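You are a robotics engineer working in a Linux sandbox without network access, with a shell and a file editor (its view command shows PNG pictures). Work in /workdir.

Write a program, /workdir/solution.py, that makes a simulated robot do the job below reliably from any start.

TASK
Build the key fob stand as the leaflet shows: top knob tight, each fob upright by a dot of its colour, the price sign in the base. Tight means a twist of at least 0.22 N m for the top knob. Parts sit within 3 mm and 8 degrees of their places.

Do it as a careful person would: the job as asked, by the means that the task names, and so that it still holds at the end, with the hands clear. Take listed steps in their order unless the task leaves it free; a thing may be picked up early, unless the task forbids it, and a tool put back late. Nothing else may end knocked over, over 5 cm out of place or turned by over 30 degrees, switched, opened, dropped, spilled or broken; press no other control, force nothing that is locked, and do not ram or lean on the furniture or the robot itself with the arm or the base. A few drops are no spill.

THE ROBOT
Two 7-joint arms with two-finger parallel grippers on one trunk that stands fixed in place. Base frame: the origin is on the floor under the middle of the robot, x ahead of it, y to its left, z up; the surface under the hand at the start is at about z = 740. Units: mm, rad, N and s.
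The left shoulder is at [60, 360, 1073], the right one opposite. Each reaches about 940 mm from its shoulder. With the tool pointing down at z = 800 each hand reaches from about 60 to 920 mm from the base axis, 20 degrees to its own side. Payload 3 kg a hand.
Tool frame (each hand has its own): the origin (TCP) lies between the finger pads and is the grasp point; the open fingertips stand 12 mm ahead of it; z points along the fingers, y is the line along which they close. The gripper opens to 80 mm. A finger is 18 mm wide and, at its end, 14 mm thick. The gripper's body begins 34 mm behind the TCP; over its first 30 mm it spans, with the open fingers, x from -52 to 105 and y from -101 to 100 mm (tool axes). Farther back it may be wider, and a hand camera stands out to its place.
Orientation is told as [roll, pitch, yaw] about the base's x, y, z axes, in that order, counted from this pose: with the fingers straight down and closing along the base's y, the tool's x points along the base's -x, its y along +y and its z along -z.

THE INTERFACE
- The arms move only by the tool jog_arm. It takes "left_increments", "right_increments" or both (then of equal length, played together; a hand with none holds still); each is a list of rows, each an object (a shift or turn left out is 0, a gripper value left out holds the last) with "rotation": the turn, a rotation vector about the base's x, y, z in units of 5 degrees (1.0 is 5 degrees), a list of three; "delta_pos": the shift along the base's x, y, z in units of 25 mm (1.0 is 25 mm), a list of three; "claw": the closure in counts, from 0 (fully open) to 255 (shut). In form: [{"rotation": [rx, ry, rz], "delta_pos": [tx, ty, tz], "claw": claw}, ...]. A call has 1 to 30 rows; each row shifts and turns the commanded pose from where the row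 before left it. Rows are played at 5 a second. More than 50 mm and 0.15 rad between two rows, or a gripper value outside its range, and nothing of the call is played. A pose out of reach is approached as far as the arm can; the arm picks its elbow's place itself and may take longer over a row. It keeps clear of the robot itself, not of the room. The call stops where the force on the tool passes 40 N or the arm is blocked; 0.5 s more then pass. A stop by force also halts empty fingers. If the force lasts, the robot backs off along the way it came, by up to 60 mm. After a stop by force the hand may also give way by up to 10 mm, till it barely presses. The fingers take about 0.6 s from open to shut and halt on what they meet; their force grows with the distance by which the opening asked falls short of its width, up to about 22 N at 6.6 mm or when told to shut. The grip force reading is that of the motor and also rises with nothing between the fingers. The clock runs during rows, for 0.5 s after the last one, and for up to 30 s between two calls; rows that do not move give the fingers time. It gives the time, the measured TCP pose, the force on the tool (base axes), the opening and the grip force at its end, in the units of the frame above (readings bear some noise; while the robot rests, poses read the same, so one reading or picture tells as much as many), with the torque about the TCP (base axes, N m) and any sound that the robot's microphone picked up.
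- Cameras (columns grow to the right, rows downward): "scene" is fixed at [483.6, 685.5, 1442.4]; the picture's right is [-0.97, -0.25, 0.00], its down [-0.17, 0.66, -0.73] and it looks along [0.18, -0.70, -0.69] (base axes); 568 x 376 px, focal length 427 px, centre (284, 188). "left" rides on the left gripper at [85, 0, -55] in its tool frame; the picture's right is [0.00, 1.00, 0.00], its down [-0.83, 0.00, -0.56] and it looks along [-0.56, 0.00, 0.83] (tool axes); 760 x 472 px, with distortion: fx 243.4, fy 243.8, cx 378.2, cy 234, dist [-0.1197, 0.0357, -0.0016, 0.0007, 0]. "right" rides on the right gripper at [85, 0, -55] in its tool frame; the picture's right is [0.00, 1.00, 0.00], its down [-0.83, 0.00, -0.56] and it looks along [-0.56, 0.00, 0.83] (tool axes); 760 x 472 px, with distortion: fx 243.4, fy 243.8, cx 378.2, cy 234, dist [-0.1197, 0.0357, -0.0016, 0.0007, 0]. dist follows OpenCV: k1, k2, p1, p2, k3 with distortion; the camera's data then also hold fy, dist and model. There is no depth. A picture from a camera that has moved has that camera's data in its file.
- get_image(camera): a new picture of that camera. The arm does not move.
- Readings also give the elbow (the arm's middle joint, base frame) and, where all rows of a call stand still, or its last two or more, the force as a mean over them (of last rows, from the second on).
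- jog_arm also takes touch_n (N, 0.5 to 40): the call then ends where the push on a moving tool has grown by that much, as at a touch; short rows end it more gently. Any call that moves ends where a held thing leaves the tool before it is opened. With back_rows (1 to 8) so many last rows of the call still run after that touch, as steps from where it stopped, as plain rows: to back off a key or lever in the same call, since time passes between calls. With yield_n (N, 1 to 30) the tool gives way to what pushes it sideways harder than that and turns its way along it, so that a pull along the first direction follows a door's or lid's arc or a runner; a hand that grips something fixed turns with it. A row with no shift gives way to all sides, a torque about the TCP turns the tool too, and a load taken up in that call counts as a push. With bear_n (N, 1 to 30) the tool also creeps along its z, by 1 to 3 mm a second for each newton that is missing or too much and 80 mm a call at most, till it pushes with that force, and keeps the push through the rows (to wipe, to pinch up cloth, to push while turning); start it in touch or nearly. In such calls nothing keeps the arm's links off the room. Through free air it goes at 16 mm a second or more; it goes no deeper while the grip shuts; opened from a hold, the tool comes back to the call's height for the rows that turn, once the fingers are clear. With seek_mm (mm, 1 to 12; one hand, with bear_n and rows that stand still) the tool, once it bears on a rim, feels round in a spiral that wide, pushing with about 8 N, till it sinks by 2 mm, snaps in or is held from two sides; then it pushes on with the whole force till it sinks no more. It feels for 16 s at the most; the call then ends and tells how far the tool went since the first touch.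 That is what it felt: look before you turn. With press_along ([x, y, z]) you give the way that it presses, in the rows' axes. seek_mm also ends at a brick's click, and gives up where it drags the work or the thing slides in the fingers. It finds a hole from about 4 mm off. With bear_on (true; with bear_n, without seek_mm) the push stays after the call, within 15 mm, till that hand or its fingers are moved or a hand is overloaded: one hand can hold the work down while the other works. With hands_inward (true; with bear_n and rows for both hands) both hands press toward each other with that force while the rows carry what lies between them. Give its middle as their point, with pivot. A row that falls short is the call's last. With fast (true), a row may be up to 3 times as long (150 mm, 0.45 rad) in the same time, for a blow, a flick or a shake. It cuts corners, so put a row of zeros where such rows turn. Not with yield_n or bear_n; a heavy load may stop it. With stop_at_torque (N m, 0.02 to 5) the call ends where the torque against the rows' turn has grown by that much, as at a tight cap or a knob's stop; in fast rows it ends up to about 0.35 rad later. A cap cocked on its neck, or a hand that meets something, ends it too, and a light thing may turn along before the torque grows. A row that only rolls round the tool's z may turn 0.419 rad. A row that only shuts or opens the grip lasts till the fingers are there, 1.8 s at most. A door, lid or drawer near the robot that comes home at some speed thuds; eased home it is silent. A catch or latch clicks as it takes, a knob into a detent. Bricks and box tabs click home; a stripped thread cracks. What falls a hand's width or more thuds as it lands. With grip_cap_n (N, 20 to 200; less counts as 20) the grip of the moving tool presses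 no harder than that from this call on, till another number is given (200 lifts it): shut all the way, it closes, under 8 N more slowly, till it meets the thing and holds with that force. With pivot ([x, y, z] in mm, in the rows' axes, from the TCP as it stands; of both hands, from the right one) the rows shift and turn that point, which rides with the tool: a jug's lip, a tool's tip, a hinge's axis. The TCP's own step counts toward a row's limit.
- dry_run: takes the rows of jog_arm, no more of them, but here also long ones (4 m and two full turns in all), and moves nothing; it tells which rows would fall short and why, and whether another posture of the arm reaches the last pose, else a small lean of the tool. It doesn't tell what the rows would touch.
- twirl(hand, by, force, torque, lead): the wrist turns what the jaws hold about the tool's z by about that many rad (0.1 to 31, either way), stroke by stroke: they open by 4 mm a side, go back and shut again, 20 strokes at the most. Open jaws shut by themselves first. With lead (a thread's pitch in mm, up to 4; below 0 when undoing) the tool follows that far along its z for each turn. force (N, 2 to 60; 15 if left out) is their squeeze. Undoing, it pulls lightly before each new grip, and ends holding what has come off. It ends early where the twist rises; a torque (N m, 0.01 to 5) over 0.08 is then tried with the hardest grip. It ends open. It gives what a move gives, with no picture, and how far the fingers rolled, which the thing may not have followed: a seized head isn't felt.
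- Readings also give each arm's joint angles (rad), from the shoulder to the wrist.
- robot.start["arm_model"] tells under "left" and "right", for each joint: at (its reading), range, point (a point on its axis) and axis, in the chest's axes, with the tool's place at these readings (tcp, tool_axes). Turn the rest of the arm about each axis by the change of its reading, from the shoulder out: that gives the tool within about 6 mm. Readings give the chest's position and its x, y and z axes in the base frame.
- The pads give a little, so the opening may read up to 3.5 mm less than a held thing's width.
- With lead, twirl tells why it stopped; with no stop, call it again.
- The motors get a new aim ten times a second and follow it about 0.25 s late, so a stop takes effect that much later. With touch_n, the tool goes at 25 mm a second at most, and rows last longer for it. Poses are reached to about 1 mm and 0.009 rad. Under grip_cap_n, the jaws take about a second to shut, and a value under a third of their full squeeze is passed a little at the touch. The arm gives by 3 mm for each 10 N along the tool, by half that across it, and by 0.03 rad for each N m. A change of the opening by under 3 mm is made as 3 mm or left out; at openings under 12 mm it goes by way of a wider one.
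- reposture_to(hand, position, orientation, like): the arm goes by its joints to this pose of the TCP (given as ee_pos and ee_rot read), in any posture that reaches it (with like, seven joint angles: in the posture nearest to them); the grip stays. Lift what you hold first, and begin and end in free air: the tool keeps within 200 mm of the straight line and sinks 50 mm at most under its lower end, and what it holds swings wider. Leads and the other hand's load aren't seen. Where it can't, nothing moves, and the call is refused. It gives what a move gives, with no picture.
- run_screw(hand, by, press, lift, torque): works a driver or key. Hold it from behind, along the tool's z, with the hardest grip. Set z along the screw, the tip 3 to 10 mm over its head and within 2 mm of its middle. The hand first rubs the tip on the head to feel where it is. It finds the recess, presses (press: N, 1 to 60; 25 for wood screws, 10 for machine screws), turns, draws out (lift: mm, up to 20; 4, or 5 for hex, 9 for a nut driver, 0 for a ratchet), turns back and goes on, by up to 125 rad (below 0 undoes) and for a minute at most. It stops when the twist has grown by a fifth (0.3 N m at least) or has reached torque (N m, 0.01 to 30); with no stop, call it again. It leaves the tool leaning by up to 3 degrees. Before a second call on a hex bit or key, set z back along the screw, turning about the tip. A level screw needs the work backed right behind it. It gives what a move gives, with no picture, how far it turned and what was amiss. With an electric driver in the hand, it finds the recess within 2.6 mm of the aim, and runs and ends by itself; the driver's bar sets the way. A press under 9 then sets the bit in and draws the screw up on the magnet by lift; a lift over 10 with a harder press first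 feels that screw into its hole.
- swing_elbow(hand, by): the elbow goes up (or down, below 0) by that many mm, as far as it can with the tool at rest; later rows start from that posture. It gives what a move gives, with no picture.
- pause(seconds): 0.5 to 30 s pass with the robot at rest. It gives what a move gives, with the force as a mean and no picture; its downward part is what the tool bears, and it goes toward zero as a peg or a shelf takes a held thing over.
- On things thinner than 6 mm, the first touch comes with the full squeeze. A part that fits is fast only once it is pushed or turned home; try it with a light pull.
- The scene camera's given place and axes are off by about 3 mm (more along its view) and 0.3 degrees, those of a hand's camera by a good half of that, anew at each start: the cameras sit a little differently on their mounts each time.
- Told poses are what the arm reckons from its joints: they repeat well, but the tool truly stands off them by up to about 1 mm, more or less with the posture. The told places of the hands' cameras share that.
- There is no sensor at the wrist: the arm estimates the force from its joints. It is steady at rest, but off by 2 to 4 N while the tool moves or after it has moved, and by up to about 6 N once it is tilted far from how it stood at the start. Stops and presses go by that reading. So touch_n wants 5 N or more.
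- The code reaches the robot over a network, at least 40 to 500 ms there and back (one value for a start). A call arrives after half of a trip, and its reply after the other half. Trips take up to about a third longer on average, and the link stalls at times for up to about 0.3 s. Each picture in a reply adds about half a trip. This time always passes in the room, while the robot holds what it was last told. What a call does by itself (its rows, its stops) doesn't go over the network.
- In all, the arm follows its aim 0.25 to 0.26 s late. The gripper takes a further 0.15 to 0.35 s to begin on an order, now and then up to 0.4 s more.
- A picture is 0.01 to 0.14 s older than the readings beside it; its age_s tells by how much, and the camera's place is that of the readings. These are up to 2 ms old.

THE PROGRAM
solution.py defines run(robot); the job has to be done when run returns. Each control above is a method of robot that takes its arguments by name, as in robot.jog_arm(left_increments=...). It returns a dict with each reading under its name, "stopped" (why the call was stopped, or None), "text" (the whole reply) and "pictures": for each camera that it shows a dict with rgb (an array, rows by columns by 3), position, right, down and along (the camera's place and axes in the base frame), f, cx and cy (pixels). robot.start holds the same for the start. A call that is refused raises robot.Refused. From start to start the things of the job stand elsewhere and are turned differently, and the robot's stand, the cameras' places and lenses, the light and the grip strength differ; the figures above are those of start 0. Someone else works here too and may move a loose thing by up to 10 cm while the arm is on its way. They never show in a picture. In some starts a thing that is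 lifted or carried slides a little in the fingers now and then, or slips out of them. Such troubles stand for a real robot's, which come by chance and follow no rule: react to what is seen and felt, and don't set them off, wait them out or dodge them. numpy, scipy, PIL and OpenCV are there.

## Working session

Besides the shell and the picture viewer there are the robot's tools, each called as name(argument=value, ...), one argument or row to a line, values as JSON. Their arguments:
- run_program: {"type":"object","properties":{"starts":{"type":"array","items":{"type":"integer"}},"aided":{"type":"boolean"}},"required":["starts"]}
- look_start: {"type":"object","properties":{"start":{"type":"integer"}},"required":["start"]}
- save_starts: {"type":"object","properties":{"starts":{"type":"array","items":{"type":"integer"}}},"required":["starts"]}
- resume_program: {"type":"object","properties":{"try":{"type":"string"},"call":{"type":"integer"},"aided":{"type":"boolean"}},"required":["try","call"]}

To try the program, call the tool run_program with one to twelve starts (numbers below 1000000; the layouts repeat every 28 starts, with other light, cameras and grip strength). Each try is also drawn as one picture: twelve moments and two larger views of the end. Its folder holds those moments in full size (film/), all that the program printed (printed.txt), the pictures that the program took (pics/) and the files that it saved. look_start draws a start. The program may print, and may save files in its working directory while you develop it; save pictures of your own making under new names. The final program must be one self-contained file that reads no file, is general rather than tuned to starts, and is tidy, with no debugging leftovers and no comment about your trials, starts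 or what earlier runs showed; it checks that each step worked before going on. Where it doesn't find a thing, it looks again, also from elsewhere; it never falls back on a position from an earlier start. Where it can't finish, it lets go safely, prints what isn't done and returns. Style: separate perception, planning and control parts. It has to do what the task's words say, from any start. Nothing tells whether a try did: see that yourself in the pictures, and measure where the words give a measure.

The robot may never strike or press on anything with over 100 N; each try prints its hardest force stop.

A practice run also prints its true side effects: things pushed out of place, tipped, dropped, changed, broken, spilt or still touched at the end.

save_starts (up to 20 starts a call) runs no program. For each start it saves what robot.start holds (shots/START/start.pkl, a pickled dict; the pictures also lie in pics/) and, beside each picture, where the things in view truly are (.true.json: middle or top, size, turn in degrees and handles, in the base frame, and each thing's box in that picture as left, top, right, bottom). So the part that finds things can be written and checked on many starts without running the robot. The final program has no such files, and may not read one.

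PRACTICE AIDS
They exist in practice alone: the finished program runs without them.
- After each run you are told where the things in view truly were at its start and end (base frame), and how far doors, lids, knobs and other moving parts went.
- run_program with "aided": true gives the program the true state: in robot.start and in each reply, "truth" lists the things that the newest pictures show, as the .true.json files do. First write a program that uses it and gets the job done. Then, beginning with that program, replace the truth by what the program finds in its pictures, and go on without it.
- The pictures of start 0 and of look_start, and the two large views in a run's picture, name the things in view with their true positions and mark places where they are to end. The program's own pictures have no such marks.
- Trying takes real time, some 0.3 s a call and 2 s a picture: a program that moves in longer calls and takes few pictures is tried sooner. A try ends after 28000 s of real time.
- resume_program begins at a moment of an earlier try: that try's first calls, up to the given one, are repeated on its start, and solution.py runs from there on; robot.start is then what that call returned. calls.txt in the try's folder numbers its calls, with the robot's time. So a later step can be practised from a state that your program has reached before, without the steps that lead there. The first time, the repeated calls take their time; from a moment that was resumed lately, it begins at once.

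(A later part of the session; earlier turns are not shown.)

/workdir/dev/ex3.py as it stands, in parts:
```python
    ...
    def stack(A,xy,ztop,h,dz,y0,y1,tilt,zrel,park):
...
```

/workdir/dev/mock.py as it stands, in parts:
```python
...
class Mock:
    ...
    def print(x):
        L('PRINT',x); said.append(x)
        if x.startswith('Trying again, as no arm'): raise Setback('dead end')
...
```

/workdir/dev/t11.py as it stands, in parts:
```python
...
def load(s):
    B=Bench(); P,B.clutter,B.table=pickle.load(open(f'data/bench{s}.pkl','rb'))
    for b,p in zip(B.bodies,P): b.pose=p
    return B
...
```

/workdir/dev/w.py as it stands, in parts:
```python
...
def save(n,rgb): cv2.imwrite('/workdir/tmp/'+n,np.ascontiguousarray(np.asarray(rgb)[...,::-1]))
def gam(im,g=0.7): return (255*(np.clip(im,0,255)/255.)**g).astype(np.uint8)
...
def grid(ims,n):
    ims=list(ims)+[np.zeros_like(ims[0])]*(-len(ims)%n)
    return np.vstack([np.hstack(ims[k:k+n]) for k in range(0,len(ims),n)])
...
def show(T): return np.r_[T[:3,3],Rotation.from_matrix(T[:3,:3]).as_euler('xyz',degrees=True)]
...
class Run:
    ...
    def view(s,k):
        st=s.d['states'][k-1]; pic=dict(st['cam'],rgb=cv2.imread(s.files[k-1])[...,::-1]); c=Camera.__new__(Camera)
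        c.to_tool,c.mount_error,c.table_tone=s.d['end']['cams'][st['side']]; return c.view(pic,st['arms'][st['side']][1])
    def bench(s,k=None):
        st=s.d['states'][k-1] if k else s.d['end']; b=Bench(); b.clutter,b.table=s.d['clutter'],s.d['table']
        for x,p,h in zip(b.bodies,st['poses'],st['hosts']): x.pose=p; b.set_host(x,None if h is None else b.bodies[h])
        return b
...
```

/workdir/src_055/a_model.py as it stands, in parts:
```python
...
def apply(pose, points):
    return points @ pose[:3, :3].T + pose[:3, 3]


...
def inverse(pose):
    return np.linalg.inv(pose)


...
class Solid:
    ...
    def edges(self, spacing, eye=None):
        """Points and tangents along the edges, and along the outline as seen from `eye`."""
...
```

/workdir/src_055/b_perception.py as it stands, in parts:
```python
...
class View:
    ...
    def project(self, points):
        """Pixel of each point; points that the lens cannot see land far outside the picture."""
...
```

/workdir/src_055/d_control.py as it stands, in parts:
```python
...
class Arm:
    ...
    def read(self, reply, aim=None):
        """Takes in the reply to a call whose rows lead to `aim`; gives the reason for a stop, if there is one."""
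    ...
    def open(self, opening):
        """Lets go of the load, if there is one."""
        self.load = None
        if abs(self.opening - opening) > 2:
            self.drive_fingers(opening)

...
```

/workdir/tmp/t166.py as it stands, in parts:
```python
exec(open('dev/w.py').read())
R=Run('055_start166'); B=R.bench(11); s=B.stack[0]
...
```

View /workdir/tmp/a.png

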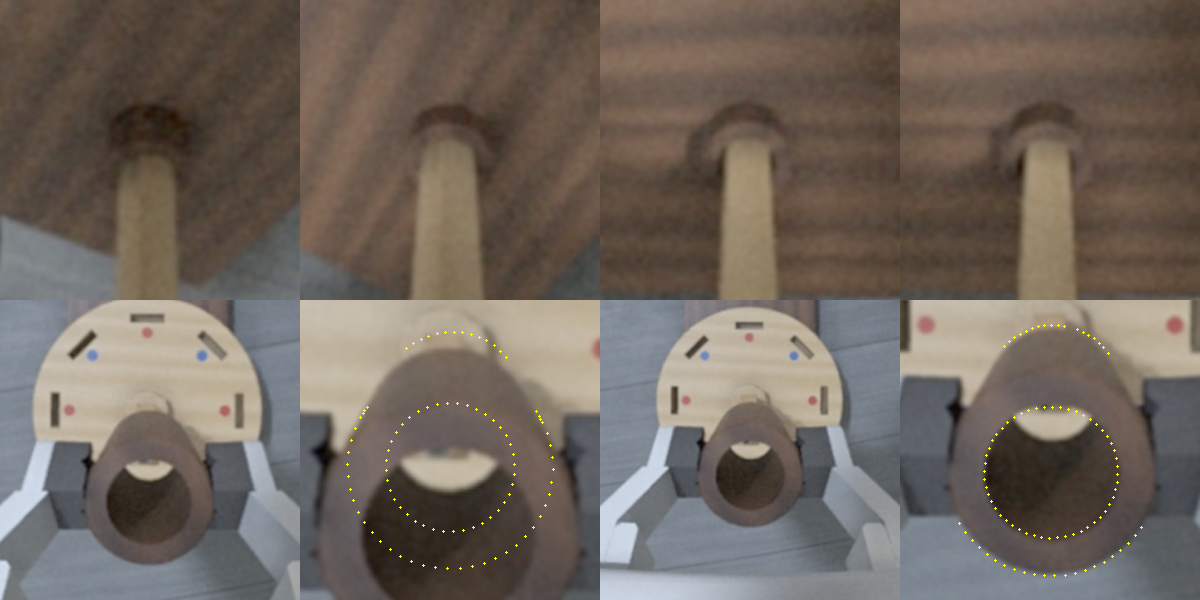

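```bash
cd /workdir && grep "fit refine\|shift_stand\|choose -> T\|fit grip" runs/055_start174/log.txt | awk '$1>180' | sed 's/  */ /g' | cut -c1-165 | awk 'NR<=14 || NR>=84' | head -34; grep -h "fit sits short" runs/0[45]*/log.txt | sed 's/.*sup//' | sort -n | head -12 | tr '\n' ';'; echo; awk '$1>=314 && $1<=323' runs/055_start168/log.txt | sed 's/ q \[[^]]*\]//;s/  */ /g' | cut -c1-170; python3 - <<'EOF'
import pickle,numpy as np
np.set_printoptions(precision=2,suppress=True)
for r in ('055_start174','055_start166','055_start168','055_start175'):
    d=pickle.load(open(f'/workdir/runs/{r}/states.pkl','rb')); print(r,{s:(c[1],c[2]) for s,c in d['end']['cams'].items()})
EOF
sed -n '/^class Camera/,/^def sample/p' src/b_perception.py
```

```text
 204 386 = choose -> T(left long sleeve c7.5 pick[ 911.2 143.7 788. 0. 38. -165.3] place[ 663.7 260.8 919.4 0. 38. -142. ] drop59)
 208 411 fit refine long sleeve pic 26 [912. 144.3 739.2 0. 0.1 -0.3] d [ 0.76 0.63 -0.85 0.02 0.08 0. ] sup 0.83 pres 0.95
 214 424 fit refine base pic 27 [665.3 260.5 738.1 -0.1 -0.4 -6.9] d [ 0.37 -0.06 0.06 -0.04 -0.02 0.09] sup 0.87 pres 0.86
 214 424 fit grip_seen long sleeve pic 27 [664. 260.6 961.2 0.3 0.3 22.9] d [-0. -0.15 -1.3 0.19 -0.07 -0. ] sup 0.50 pres 
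 214 424 fit grip_seen long sleeve pic 27 [664. 260.6 960.8 0.4 0. 22.9] d [ 0. -0.14 -1.67 0.22 -0.33 0. ] sup 0.51 pres 
 238 456 fit refine base pic 28 [665.2 260.6 738.1 -0.1 -0.4 -6.7] d [-0.1 0.15 -0.03 -0.07 -0.02 0.18] sup 0.87 pres 0.87
 238 456 fit grip_seen long sleeve pic 28 [663.8 260.6 960.4 0.1 0.2 22.9] d [ 0.06 -0.2 -1.68 0.1 -0.09 -0. ] sup 0.47 pres 
 238 456 fit grip_seen long sleeve pic 28 [663.6 260.5 958. 0.5 -1.1 22.9] d [-0.09 -0.2 -4.04 0.11 -1.52 0.03] sup 0.51 pres 
 263 488 fit refine base pic 29 [665.2 260.8 738.1 -0.2 -0.4 -6.9] d [-0.02 0.17 0.04 -0.03 -0. -0.18] sup 0.87 pres 0.84
 263 488 fit grip_seen long sleeve pic 29 [663.5 260.6 960.7 -0.1 0.5 23. ] d [-0.32 -0.33 -1.67 0.02 0.12 -0. ] sup 0.46 pres 
 263 488 fit grip_seen long sleeve pic 29 [663.3 260.5 958.7 0.2 -0.6 23. ] d [-0.51 -0.34 -3.69 0.01 -0.95 0.03] sup 0.49 pres 
 304 550 = choose -> T(left long sleeve c7.7 pick[ 911.3 143.1 788. 0. 38. -164.7] place[ 663.8 261.5 919.4 0. 38. -111.9] drop59)
 308 574 fit refine long sleeve pic 32 [912.2 144. 738.9 0. 0.1 0.3] d [ 0.87 0.89 -1.1 0.01 0.07 -0. ] sup 0.81 pres 0.90
 314 588 fit refine base pic 33 [664.3 260.7 738. -0.2 -0.5 -6.9] d [-0.88 -0.08 -0.09 -0.05 -0.08 0.06] sup 0.86 pres 0.85
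 987 1684 fit grip_seen long sleeve pic 70 [662.8 261.9 963.9 0.1 0.6 158.1] d [-0.5 -0.13 0.08 0.14 0.45 0. ] sup 0.69 pres 
 987 1684 fit grip_seen long sleeve pic 70 [662.9 261.9 964.3 0. 1. 158.1] d [-0.65 -0.13 0.46 0.15 0.9 -0.01] sup 0.70 pres 
1014 1719 fit refine base pic 71 [665.9 258.3 739. -1. -1.3 -6.7] d [ 0.28 -0.09 -0.04 -0.03 -0.07 0.03] sup 0.85 pres 0.73
1014 1719 fit grip_seen long sleeve pic 71 [663.3 262.4 964. -0.2 0.5 158.2] d [-0.71 -0.23 -0.18 0.01 0.58 0. ] sup 0.68 pres 
1014 1719 fit grip_seen long sleeve pic 71 [663.6 262.3 964.4 -0.3 1.1 158.2] d [-0.99 -0.18 0.24 0.08 1.2 -0. ] sup 0.68 pres 
1058 1788 = choose -> T(left long sleeve c7.0 pick[ 904.5 141.5 788. 0. 38. -164.5] place[661.6 262.2 920.3 -0. 38. 128.3] drop59)
1062 1816 fit refine long sleeve pic 74 [905.1 142.1 738.8 -0. 0.1 0.5] d [ 0.65 0.59 -1.16 -0. 0.09 0. ] sup 0.82 pres 0.94
1068 1830 fit refine base pic 75 [666.3 259.2 738.7 -0.9 -1.2 -6.7] d [ 0.44 0.93 -0.32 0.05 0.16 -0.08] sup 0.87 pres 0.70
1068 1830 fit grip_seen long sleeve pic 75 [660.6 263.2 964.1 0.3 0.4 -66.5] d [-0.14 -0.5 -0.44 0.15 0.22 0.01] sup 0.73 pres 
1068 1830 fit grip_seen long sleeve pic 75 [660.6 263.2 964.3 0.2 0.6 -66.5] d [-0.19 -0.52 -0.28 0.13 0.36 0.02] sup 0.73 pres 
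1095 1866 fit refine base pic 76 [666.3 259.1 738.5 -0.9 -1.1 -6.8] d [ 0.03 -0.14 -0.18 0.04 0.08 -0.08] sup 0.87 pres 0.80
1095 1866 fit grip_seen long sleeve pic 76 [660.9 263.1 964.7 0. 0.3 -66.8] d [-0.25 -0.27 0.34 0.11 0.22 0. ] sup 0.73 pres 
1095 1866 fit grip_seen long sleeve pic 76 [660.9 263.1 964.9 -0. 0.5 -66.8] d [-0.31 -0.29 0.53 0.09 0.41 0.01] sup 0.73 pres 
1122 1900 fit refine base pic 77 [666.2 259.2 738.6 -0.9 -1. -6.8] d [-0.08 0.11 0.09 0.05 0.1 0.06] sup 0.88 pres 0.78
1122 1900 fit grip_seen long sleeve pic 77 [661.3 263.2 964.8 0. 0.2 -66.8] d [-0.36 -0.09 0.22 0.09 0.26 0. ] sup 0.74 pres 
1122 1900 fit grip_seen long sleeve pic 77 [661.2 263.2 964.9 -0. 0.4 -66.8] d [-0.44 -0.11 0.32 0.08 0.42 0.01] sup 0.74 pres 
1160 1960 > shift_stand left H([ 0. 0. 184.] z[ 0. 0. -1.] w14+14) [666.2 279.2 738.6 -0.9 -1. -6.8]
1163 1982 fit refine base pic 80 [665.5 259.4 737.5 0. -0.8 -6.7] d [-0.7 0.18 -1.13 0.9 0.06 0.08] sup 0.81 pres 0.77
1173 2002 fit refine base pic 81 [666.2 280.7 737.5 -0. -0.4 -6.6] d [-0.05 1.55 -1.16 0.92 0.5 0.21] sup 0.83 pres 0.86
1175 2002 = choose -> T(left long sleeve c5.0 pick[ 904.9 141.6 788. 0. 38. -164. ] place[ 664.9 281. 918.7 0. 38. -141.6] drop59)
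 0.00 pres 0.75; 0.00 pres 0.76; 0.00 pres 0.84; 0.00 pres 0.86; 0.00 pres 0.87; 0.00 pres 0.87; 0.00 pres 0.87; 0.00 pres 0.88; 0.00 pres 0.88; 0.00 pres 0.89; 0.00 pres 0.90; 0.00 pres 0.91;
 315 784 = choose -> T(right blue fob c10.4 pick[ 591.1 -262.2 782.5 -0.2 -24. 166.6] place[644. -8.4 826.9 0. -24. -14.6] drop0)
 316 792 jog r 26 [ 591.3 -261.7 833.3] [ -0.2 -24.1 166.7] F [ 0.3 -1.2 -0.2] Tz 0.00 w 42.1 
 317 792 pic 51 right
 317 792 fit refine rack pic 51 [ 571.3 -257. 739.7 0.2 -0.2 -13.5] d [-0.37 0.33 0.2 -0.07 -0.16 -0.03] sup 0.81 pres 0.95
 317 792 fit refine blue fob pic 51 [ 591.3 -261.7 743.8 0.2 -0.2 -13.5] d [ 0.53 -0.01 -0.04 -0. 0. -0.05] sup 0.70 pres 0.44
 318 793 jog r 1 [ 591.4 -261.5 833.7] [ 0.3 -23.9 166.5] F [ 0.7 -1.4 -0.4] Tz 0.03 w 42.1 
 319 796 jog r 11 {'touch_n': 9} [ 591.2 -261.5 783.1] [ 0.2 -23.9 166.5] F [ 1.3 -1.3 -0.8] Tz -0.08 w 42.1 
 319 796 = feel [ 591.3 -261.7 782.8 0. -24. 166.5] -> 0.33
 320 798 jog r 1 [ 591.1 -261.2 783.6] [ 0.1 -24.1 166.6] F [ 1. -1.3 -1.1] Tz -0.04 w 27.1 stopped in row 1 (right hand): the force on the tool passed its limit at 40 N 
 321 800 jog r 6 [ 590.8 -261.3 799.4] [ 0.1 -24.1 166.6] F [ 0.9 -1.4 -0.6] Tz -0.09 w 26.9 
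 322 807 jog r 30 [639.2 -2.9 857.5] [ -0.7 -23.3 -12.7] F [ 0.2 0.8 -0.7] Tz -0.16 w 26.9 
 323 808 jog r 1 [643.9 -8.5 853.5] [ 0.1 -23.9 -14.9] F [ 0.7 1.2 -0.5] Tz -0.02 w 26.9 
055_start174 {'left': (array([ 0.3 , -0.03, -1.73]), array([ 4.55, -0.1 , -0.13], dtype=float32)), 'right': (array([-2.42, -2.04,  2.01]), array([ 4.32, -0.1 , -0.1 ], dtype=float32))}
055_start166 {'left': (array([ 0.72, -1.63, -3.49]), array([ 4.76, -0.08, -0.04], dtype=float32)), 'right': (array([-1.07, -1.75,  1.32]), array([ 4.45, -0.06, -0.04], dtype=float32))}
055_start168 {'left': (array([-0.29, -1.85, -0.94]), array([ 4.62, -0.1 , -0.1 ], dtype=float32)), 'right': (array([-1.01, -2.69,  0.85]), array([ 4.54, -0.06, -0.07], dtype=float32))}
055_start175 {'left': (array([-1.41,  0.75,  0.91]), array([ 4.59, -0.1 , -0.09], dtype=float32)), 'right': (array([ 0.03, -0.83,  0.16]), array([ 4.67, -0.09, -0.1 ], dtype=float32))}
class Camera:
    """A hand's camera. It learns how it sits on its mount from the finger pads that it sees."""

    def __init__(self, picture, tool):
        self.to_tool = inverse(camera_pose(picture)) @ tool
        self.mount_error, self.table_tone = np.zeros(3), np.zeros(3)

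    def view(self, picture, opening):
        hand = make_hand(opening, camera_pose(picture) @ self.to_tool)
        return View(picture, hand, self.mount_error, self.table_tone)

    def calibrate(self, shots):
        """`shots` are pictures of the table, each with the opening of the fingers."""
        errors, tones = [], []
        for picture, opening in shots:
            pads = make_pads(opening, camera_pose(picture) @ self.to_tool)
            view = View(picture, Body("no hand", [], pose=pads.pose))
            pose, support = fit(pads, [view], [], (4, 4, 4, 0, 0, 0), pads.pose)
            errors.append((support, -apply(inverse(pads.pose), pose[:3, 3])))
            xs, ys = np.mgrid[520:900:6, -200:200:6]
            pixels = view.project(np.stack([xs, ys + 0.6 * view.origin[1], np.full(xs.shape, TABLE_Z)], -1))
            tones.append(view.tones(sample(view.rgb, pixels))[view.shows(pixels)])
        best = max(support for support, _ in errors)
        self.mount_error = np.median([error for support, error in errors if support >= 0.85 * best], 0)
        tones = np.vstack(tones)
        self.table_tone = np.percentile(tones, 30, axis=0)
        for _ in range(5):
            apart = length(tones[:, 1:] - self.table_tone[1:])
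            self.table_tone = np.median(tones[apart <= np.percentile(apart, 40)], 0)


def sample(image, pixels, how=cv2.INTER_LINEAR):
```

```bash
cd /workdir && sed -n '/^def make_base/,/^def make_tier/p' src/a_model.py | head -32; cat > tmp/t174.py <<'EOF'
exec(open('dev/w.py').read())
R=Run('055_start174'); print(len(R.files),len(R.d['states'])); b=[]
for k in (21,33,83):
    B=R.bench(k+1); s=B.stack[2]; v=R.view(k); print(k,R.files[k-1][-14:],show(s.pose),show(B.base.pose))
    c=v.project(s.middle); z=4.; A=np.array([[z,0,200-z*c[0]],[0,z,250-z*c[1]]]); im=gam(cv2.warpAffine(v.rgb,A,(400,520),flags=cv2.INTER_CUBIC),0.7)
    for body,col,sol in ((s,(255,255,0),s.solids),(B.base,(255,0,0),B.base.solids[1:3])):
        P=np.vstack([apply(body.pose,so.edges(1.5,apply(inverse(body.pose),v.origin))[0]) for so in sol])
        for p in v.project(P)*z+A[:,2]: cv2.circle(im,(int(round(p[0])),int(round(p[1]))),1,col,-1)
    b.append(im)
save('a.png',grid(b,3))
EOF
python3 tmp/t174.py; awk '$1>=109 && $1<=187' runs/055_start174/log.txt | grep "= feel" | sed 's/  */ /g' | awk '{printf "(%s,%s)%s ",$6,$7,$NF}'; echo; awk '$1>=1175 && $1<=1265' runs/055_start174/log.txt | grep "= feel" | sed 's/  */ /g' | awk '{printf "(%s,%s)%s ",$6,$7,$NF}'
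```

```text
def make_base():
    """The origin is under the post, and the sign's slot lies toward -x."""
    return Body("base", [
        box("walnut", (-135, 75), 150, (0, BASE_THICKNESS)),
        box("bore", 7.7, 51, mark(SLOT_DEPTH), SIGN_SLOT),
        box("beech", 14, 14, (BASE_THICKNESS, POST_TOP)),
        cylinder(None, 6, (POST_TOP, STUD_TOP)),
    ], STUD_TOP, grip_width=14, grip_height=POST_TOP - 16)


def make_sleeve(name, colour, height):
    solids = [cylinder(colour, 32, (0, height))] + [cylinder("bore", 20.1, mark(z)) for z in (0, height)]
    return Body(name, solids, height, symmetry=0, reversible=True, grip_width=32,
                grip_height=max(height - 6, 18))


def make_tier(name, diameter):
91 91
21 /1051_left.png [667.93 257.24 962.41   0.04  -0.32  38.28] [665.63 259.9  737.53   0.02  -0.08  -7.14]
33 /1230_left.png [663.99 261.86 962.    -0.03  -0.24  53.03] [664.29 260.69 738.05  -0.21  -0.5   -6.86]
83 s/800_left.png [664.45 281.63 962.93   0.18   0.21  23.48] [664.66 283.09 737.87  -0.08  -0.37  -6.66]
(665.3,259.8)12.18 (666.1,260.4)13.08 (664.5,259.2)14.18 (664.7,260.5)13.88 (665.8,259.1)11.38 (664.1,260.6)13.63 (665.5,261.7)13.43 (662.7,259.5)13.23 (664.3,261.9)13.13 (664.,259.3)11.73 (663.7,260.7)13.04 (662.4,260.9)13.24 (664.9,260.6)13.14 (665.8,262.4)13.14 (661.5,259.1)13.14 
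(905.6,142.4)-0.73 (662.9,283.1)14.07 (663.9,283.5)13.97 (662.,282.8)14.07 (662.6,284.)13.77 (663.3,282.3)12.17 (662.9,283.4)13.64 (664.5,284.1)13.64 (661.2,282.7)13.64 (663.3,284.6)13.54 (662.4,282.2)12.74 (662.7,283.5)13.49 (661.5,284.)13.29 (663.9,283.)10.99 (665.2,284.6)10.79 (660.2,282.4)13.29 
```

View /workdir/tmp/a.png

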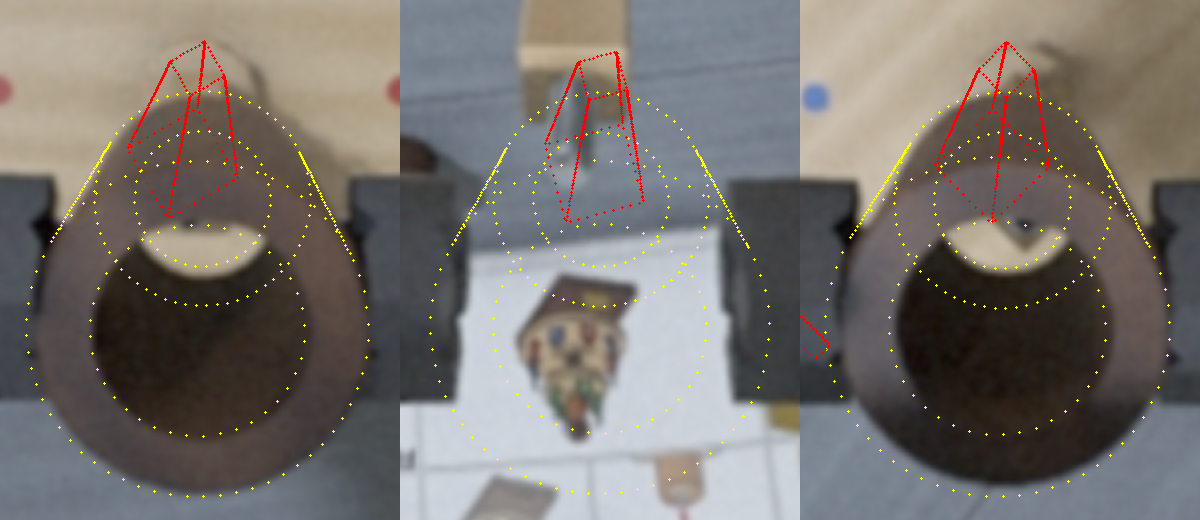

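```bash
cd /workdir; ls; wc src/*; cat src/e_job.py
```

```text
data
dev
pics
runs
runs_mock
shots
solution.py
src
src_028
src_031
src_041
src_044
src_046
src_048
src_051
src_053
src_055
start0
tmp
   385   1880  15434 src/a_model.py
   618   4032  34126 src/b_perception.py
   767   5210  43815 src/c_planning.py
   186    979   9017 src/d_control.py
   447   2083  20746 src/e_job.py
  2403  14184 123138 total
# =============================================================================
# The job
# =============================================================================

PATIENCE = 14           # steps in a row that may seat nothing
KNOB_TORQUE = 0.45      # N m
SURVEY_SPOTS = {"left": ((540, 170), (700, 130), (740, 400), (540, 470)),
                "right": ((540, -130), (700, -70), (740, -330), (540, -430))}
# Where to feel for a hole, in mm along the part's own axes. Each round begins with a fresh look.
PECKS = (((0, 0), (1, 0), (-1, 0), (0, 0.9), (0, -0.9)),
         ((0, 0), (1.8, 0), (-1.8, 0), (0.9, 0.9), (-0.9, -0.9)),
         ((0, 0), (-0.9, 0.9), (0.9, -0.9), (2.7, 0), (-2.7, 0)))


class Job:
    def __init__(self, robot):
        self.arms = {side: Arm(robot, side) for side in ("left", "right")}
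        self.bench = Bench()
        self.planner = Planner(self.bench, {side: arm.shoulder for side, arm in self.arms.items()})
        self.seats = all_seats(self.bench)
        self.seated = {}        # the parts that are in place, each with its seat
        self.lost = []          # things that have to be looked for
        self.found = []         # things that have been looked for since the last part was seated
        self.ways_back = {}     # how to put back each part that has been taken up
        self.knob_tight = False

    @property
    def to_place(self):
        return [part for part in self.bench.parts if part not in self.seated]

    def free_seats(self, name):
        return [seat for seat in self.seats[name] if seat not in self.seated.values()]

    # ---- the steps of the leaflet ----

    def build(self):
        self.survey()
        most, idle = 0, 0
        while self.to_place:
            try:
                self.recover()
                self.next_step()
            except Setback as setback:
                print(f"Trying again, as {setback}.")
                self.note_lost(setback.lost)
            most, idle = (len(self.seated), 0) if len(self.seated) > most else (most, idle + 1)
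            if idle > PATIENCE:
                raise Setback("the work does not get on")

    def next_step(self):
        if self.bench.knob in self.seated and not self.knob_tight:
            return self.tighten_knob()
        for name in dict.fromkeys(part.name for part in self.to_place):
            parts = sorted((part for part in self.to_place if part.name == name), key=lambda part: not part.tipped)
            on_post = parts[0] in self.bench.stack
            actions = [self.bring, self.move_base_for if on_post else self.move_stand_for]
            if on_post and not parts[0].tipped:
                actions.reverse()
            actions += [self.right_tier, self.drag]
            if any(action(part) for action, part in itertools.product(actions, parts)):
                return
            if on_post:
                break
        if self.to_place:
            self.note_lost(self.bench.base)
            raise Setback(f"no arm can take the {self.to_place[0].name} to its place", self.to_place[0])

    def bring(self, part):
        """Takes a part to its seat or to a better place on the table, if an arm can."""
        seats, on_edge = self.free_seats(part.name), "tier" in part.name and 48 < tilt(part.pose) < 132
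        transfer = (on_edge and self.choose(self.planner.letdowns(part))
                    or self.choose(self.planner.transfers(part, seats))
                    or self.choose(self.planner.relays(part, seats)))
        if transfer:
            with self.learning(self.arms[transfer.side], part, transfer.pick_pose(), transfer.place_pose()):
                self.carry_out(self.arms[transfer.side], transfer)
        return bool(transfer)

    def tighten_knob(self):
        base, knob = self.bench.base, self.bench.knob
        holds = self.planner.knob_holds(levelled(base.pose), (0,))
        if not holds:
            raise Setback("no arm can turn the knob", base)
        side, hold = holds[0]
        arm, pose = self.arms[side], levelled(base.pose) @ hold.pose
        self.reach_for(arm, base, hold)
        tight = any(arm.run_down(knob) and arm.wring(shift(*arm.pose[:3, 3] - pose[:3, 3]) @ pose, KNOB_TORQUE)
                    for _ in range(7))
        self.withdraw(arm)
        knob.move_to(self.seated[knob].pose(-KNOB_THREAD))
        if not tight:
            raise Setback("the knob does not come tight")
        self.confirm(arm, knob)
        self.knob_tight = True

    # ---- looking ----

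    def survey(self):
        for height in (325, 290, 360):
            views = []
            for side, arm in self.arms.items():
                self.overhead(arm, tool_pose((*arm.pose[:2, 3], TABLE_Z + height)))
                self.overhead(arm, arm.rest_pose)
            for side, arm in self.arms.items():
                shots = []
                for spot in SURVEY_SPOTS[side]:
                    self.overhead(arm, tool_pose((*spot, TABLE_Z + height)))
                    shots.append(arm.picture())
                self.overhead(arm, arm.rest_pose)
                arm.camera.calibrate(shots)
                views += [arm.camera.view(*shot) for shot in shots]
            missing = self.bench.survey(views)
            if not missing:
                return
        raise Setback("these are not to be seen: " + ", ".join(thing.name for thing in missing))

    def views_of(self, point, above):
        """Pictures of a point from one side after the other."""
        sides = sorted(self.arms, key=lambda side: length(self.arms[side].shoulder - point))
        for side, aside in itertools.product(sides, (0, 60, -60, 120, -120)):
            arm, pose = self.arms[side], self.planner.viewpoint(side, point, aside, 30, above)
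            if self.can_travel(arm, pose):
                self.travel(arm, pose)
                arm.open(80)
                yield arm.look()

    def find(self, body):
        """Looks for a body around the place where it last was, and then from close by."""
        views, around = [], np.r_[body.middle[:2], TABLE_Z]
        for view in self.views_of(around, 170):
            views.append(view)
            if len(views) >= 2 and self.bench.search(body, views, around, 200 + 40 * len(views)):
                closer = list(itertools.islice(self.views_of(body.middle, 90), 3)) if body.tipped else []
                if not closer or self.bench.search(body, closer, body.middle, 60):
                    return
        raise Setback(f"the {body.name} is not to be seen")

    def measure(self, arm, body):
        """Measures a body from where the hand is."""
        view, whole = arm.look(), self.bench.whole_of(body)
        if not self.bench.refine(whole, [view]):
            raise Setback(f"the {whole.name} is not where it was", whole)
        # What sits on another thing may be hidden by its neighbours; it is known well enough from that thing.
        if body is not whole and not self.bench.refine(body, [view]) and body.tipped:
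            raise Setback(f"the {body.name} is not where it was", body)
        return view

    def confirm(self, arm, part):
        """Makes sure that a part sits where it was put."""
        if part in self.bench.stack:
            self.travel(arm, self.planner.viewpoint(arm.side, part.middle))
        views = itertools.chain([arm.look()], itertools.islice(self.views_of(part.middle, 120), 2))
        if not any(self.bench.sits(part, view) for view in views):
            raise Setback(f"the {part.name} does not sit in its place", part)

    # ---- after a setback ----

    @contextmanager
    def learning(self, arm, part, pick, place):
        """Where the hand is blocked at one of these poses, the planner is told to try another way next time."""
        try:
            yield
        except Setback as setback:
            if isinstance(setback, Blocked):
                self.planner.avoid(arm.side, place if arm.load else pick)
            setback.lost = setback.lost or part
            raise

    def note_lost(self, body):
        for one in (self.bench.whole_of(body), body) if body else ():
            if one not in self.lost:
                self.lost.append(one)

    def recover(self):
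        self.free_hands()
        while self.lost:
            body = self.lost[0]
            self.find(body)
            self.found.append(self.lost.pop(0))
            self.seated.pop(body, None)
            for seat in self.free_seats(body.name) if body in self.bench.parts else ():
                if seat.holds(body):
                    self.seated[body] = seat
                    self.bench.set_host(body, seat.host)
            if "tier" in body.name and body.tipped:
                self.find(self.bench.base)      # a falling tier is heavy enough to shift it
        self.knob_tight &= self.bench.knob in self.seated

    def free_hands(self):
        """Puts what a hand holds back where it came from or, failing that, on a free spot."""
        for arm in self.arms.values():
            transfer = self.ways_back.pop(arm.load, None)
            if arm.load in self.bench.parts and not transfer:
                self.note_lost(arm.load)
                transfer = self.planner.way_down(arm.side, arm.load, Hold(arm.grip, round(arm.load_width)))
            if transfer:
                with self.learning(arm, arm.load, arm.aim, transfer.place_pose()):
                    arm.follow(self.planner.carry_route(transfer, arm.aim))
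                    self.insert(arm, transfer)
        self.lower_loads()

    def lower_loads(self):
        """Sets what a hand holds straight down on whatever is under it."""
        for arm in self.arms.values():
            if arm.load:
                self.note_lost(arm.load)
                arm.feel(raised(arm.aim, TABLE_Z - 4 - arm.load.surface(8)[:, 2].min()), 4, 14)
                arm.open(min(arm.opening + FINGER_ROOM, 80))
                self.withdraw(arm)

    # ---- moving about ----

    def overhead(self, arm, pose):
        if not arm.is_at(pose):
            arm.move([pose])

    def route(self, arm, pose):
        return self.planner.route(arm.side, arm.aim, pose, arm.opening)

    def make_way_for(self, arm):
        """Sends the other arm to rest, and this one too if it has got into an awkward posture."""
        for other in sorted(self.arms.values(), key=lambda other: other is arm):
            if other is not arm or other.swivel > 55 or other.bent_over:
                self.send_to_rest(other)

    def send_to_rest(self, arm):
        """With its wrist bent over backwards, an arm has to go to some other pose high up, and on by its joints."""
        detours = [tool_pose((*spot, arm.rest_pose[2, 3]), 0, pitch)
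                   for pitch in (-60, -45, 0) for spot in (arm.pose[:2, 3], *SURVEY_SPOTS[arm.side])]
        ways = (self.route(arm, pose) for pose in [arm.rest_pose, *detours])
        way = [] if arm.is_at(arm.rest_pose) else next(filter(arm.can_follow, ways), None)
        if way is None:
            arm.struggle_up()
        else:
            arm.move(way)
        if arm.swivel > 22 or not arm.is_at(arm.rest_pose):
            arm.unwind()

    def travel(self, arm, pose):
        self.make_way_for(arm)
        arm.move(self.route(arm, pose))

    def can_travel(self, arm, pose, *further):
        self.make_way_for(arm)
        return arm.can_follow([*self.route(arm, pose), *further])

    def withdraw(self, arm):
        arm.move([self.planner.hover(arm.aim, arm.opening)], 15)

    # ---- handling the parts ----

    def choose(self, transfers):
        """The first of these transfers that the robot says it can follow."""
        for transfer in transfers[:12]:
            arm, pick, place = self.arms[transfer.side], transfer.pick_pose(), transfer.place_pose()
            way = self.planner.carry_route(transfer, raised(pick, self.planner.lift(transfer.part)))
            if self.can_travel(arm, pick) and self.can_travel(arm, pick, *way, place, raised(place, 55)):
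                return transfer
        return None

    def carry_out(self, arm, transfer):
        part, seat = transfer.part, transfer.seat
        if transfer.hides_seat:
            self.travel(arm, transfer.ready_pose())
            self.measure(arm, seat.host)
        self.reach_for(arm, part, transfer.hold)
        self.deliver(arm, transfer)
        if seat.host:
            self.confirm(arm, part)
            self.seated[part], self.found = seat, []
        elif not seat.steady:
            self.note_lost(part)

    def deliver(self, arm, transfer):
        """Shuts the fingers on the part, takes it to its seat and leaves it there."""
        part = transfer.part
        lifted = raised(arm.aim, self.planner.lift(part))
        way = self.planner.carry_route(transfer, lifted)
        self.ways_back[part] = self.planner.way_back(transfer)
        arm.grasp(part, transfer.hold)
        self.bench.set_host(part, None)
        arm.move([lifted], 6)
        arm.follow(way)
        self.insert(arm, transfer)

    def reach_for(self, arm, body, hold):
        """Brings the open fingers around a body, after a look at it from just above."""
        self.travel(arm, self.planner.hover(body.pose @ hold.pose, hold.opening, arm.opening))
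        arm.open(hold.opening)
        gone = [part for part in self.bench.missing(self.measure(arm, body)) if part not in self.found]
        if gone:
            raise Setback(f"the {gone[0].name} has been moved", gone[0])
        pose = (body.pose if body.tipped else levelled(body.pose)) @ hold.pose
        arm.move([raised(pose, arm.aim[2, 3] - pose[2, 3])])
        if hold.shallow:
            left = arm.feel(raised(pose, -3), 1.5) - 3
            body.move_to(raised(body.pose, left + TIP_CLEARANCE))
            arm.move([raised(arm.aim, TIP_CLEARANCE)])
        else:
            left = arm.feel(pose, 5, 9)
        if left > 3:
            self.withdraw(arm)
            raise Blocked(f"something is in the way of the fingers at the {body.name}", body)

    def take_aim(self, arm, transfer):
        """Measures the seat, if the load leaves it in view, and how the load sits in the fingers."""
        part = transfer.part
        view = arm.look() if transfer.hides_seat else self.measure(arm, transfer.seat.host)
        grip = self.bench.grip_seen(part, view, arm.grip)
        if grip is None:
            self.ways_back.pop(part, None)
            raise Setback(f"the {part.name} has shifted in the fingers")
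        arm.carry(part, grip)

    def engage(self, arm, transfer):
        """Lowers the load, feeling about for the hole if need be; gives the tool's pose for the seated part."""
        seat = transfer.seat
        for pecks in PECKS:
            if seat.host:
                self.take_aim(arm, transfer)
            ready, rim = arm.aim, 0.0
            for peck in pecks:
                seated = seat.pose() @ transfer.twin @ shift(*peck) @ arm.grip
                arm.move([raised(seated, arm.aim[2, 3] - seated[2, 3])])
                left = arm.feel(raised(seated, seat.entry - 12 if seat.slides else -3),
                                1.5 if transfer.hold.shallow else 3)
                if left < max(7, min(rim - 3, 11)) or not seat.entry:
                    return seated
                rim = left
                arm.play([raised(arm.aim, 4)])
            arm.move([ready], 6)
        raise Blocked(f"the {transfer.part.name} does not go into its place", transfer.part)

    def insert(self, arm, transfer):
        """Sets the load in its seat and lets go."""
        part, seat = transfer.part, transfer.seat
        seated = self.engage(arm, transfer)
        if seat.slides:
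            arm.feel(raised(seated, transfer.drop), 5, 9)
        arm.open(transfer.hold.opening)
        arm.follow(arm.path(seat.way_out, 5))
        part.move_to(righted(part, seat.pose() @ transfer.twin))
        self.bench.set_host(part, seat.host)
        self.withdraw(arm)

    # ---- parts that the fingers cannot get around ----

    def drag(self, part):
        """Presses the shut fingers on a lying part and pulls it to a better place, if there is one."""
        for side, hold, pull in self.planner.drags(part, self.free_seats(part.name))[:12]:
            arm, press = self.arms[side], part.pose @ hold.pose
            if self.can_travel(arm, press, shift(*pull) @ press):
                with self.learning(arm, part, press, press):
                    self.reach_for(arm, part, hold)
                self.note_lost(part)
                part.move_to(shift(*pull) @ part.pose)
                arm.wipe(pull)
                self.withdraw(arm)
                return True
        return False

    def right_tier(self, tier):
        """Turns a tier over where it lies, if it is upside down and there is room."""
        for _, side, up, down in self.planner.turnovers(tier)[:60:3] if "tier" in tier.name and tier.overturned else ():
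            arm, way = self.arms[side], up.low_way() + up.steep_way()[-1:] + down.low_way()[::-1]
            if self.can_travel(arm, *way):
                with self.learning(arm, tier, way[0], way[-1]):
                    self.reach_for(arm, tier, Hold(inverse(tier.pose) @ way[0], 80, shallow=True))
                    self.note_lost(tier)
                    self.turn_over(arm, tier, up, down)
                return True
        return False

    def turn_over(self, arm, tier, up, down):
        """Stands a tier on its edge, takes a deeper hold of it, and lets it down on its other face."""
        rim, steep_way = Hold(down.grip(4), DISC_THICKNESS), up.steep_way()
        transfer = Transfer(0, arm.side, tier, down.deep_hold(), down.seat(), np.eye(4))
        arm.follow(arm.path([raised(pose, 1) for pose in up.low_way()], 5))
        tier.move_to(arm.pose @ inverse(rim.pose))
        arm.grasp(tier, rim)
        arm.follow(arm.path(steep_way, 8))
        arm.open(DISC_THICKNESS + 6)
        arm.feel(transfer.pick_pose(), 4)
        self.deliver(arm, transfer)

    # ---- handling the stand ----

    def move_base_for(self, part):
        """Moves the base by its post, if that makes the rest of the stack easier."""
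        base, stack = self.bench.base, self.bench.stack
        spot = self.planner.better_spot(stack[stack.index(part):])
        if spot is None:
            return False
        goal = shift(*(spot - base.pose[:2, 3])) @ base.pose
        return self.move_stand(goal, self.planner.post_holds(goal))

    def move_stand_for(self, part):
        """Moves and turns the stand by its knob, if that brings the part or its seat within reach."""
        names = dict.fromkeys(other.name for other in [part, *self.to_place])
        goal = self.planner.stand_goal(part, [self.free_seats(name) for name in names])
        return goal is not None and self.move_stand(goal, self.planner.knob_holds(goal))

    def move_stand(self, goal, holds):
        """Uses the first of these holds that the robot says it can follow, if there is one."""
        for side, hold in holds[:12]:
            arm, pick, place = self.arms[side], levelled(self.bench.base.pose) @ hold.pose, goal @ hold.pose
            if self.can_travel(arm, pick, raised(place, 25)):
                with self.learning(arm, self.bench.base, pick, place):
                    self.shift_stand(arm, hold, goal)
                return True
            self.planner.avoid(side, place)
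        return False

    def shift_stand(self, arm, hold, goal):
        """Lifts the stand a little and sets it down at the goal."""
        base = self.bench.base
        self.reach_for(arm, base, hold)
        height = arm.pose[2, 3]
        arm.grasp(base, hold)
        end = goal @ arm.grip
        end = raised(end, height - end[2, 3])
        arm.move([raised(arm.aim, STAND_LIFT + 3), raised(end, STAND_LIFT + 3)], 10, 5)
        arm.feel(raised(end, -3), 3, 14)
        arm.open(hold.opening)
        base.move_to(goal)
        self.withdraw(arm)
        self.travel(arm, self.planner.viewpoint(arm.side, base.middle))
        self.measure(arm, base)

    def finish(self):
        """Lets go of everything and takes the hands clear."""
        for step in (self.free_hands, self.lower_loads, *[lambda: self.make_way_for(None)] * 2):
            try:
                step()
            except Setback as setback:
                print(f"On the way out, {setback}.")


def run(robot):
    job = Job(robot)
    try:
        job.build()
    except Setback as setback:
        print(f"Stopped, as {setback}.")
    job.finish()
    undone = [f"{part.name} not in place" for part in job.to_place] + ["knob not tight"] * (not job.knob_tight)
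    print("Not done: " + ", ".join(undone) + "." if undone else "The key fob stand is built.")
```

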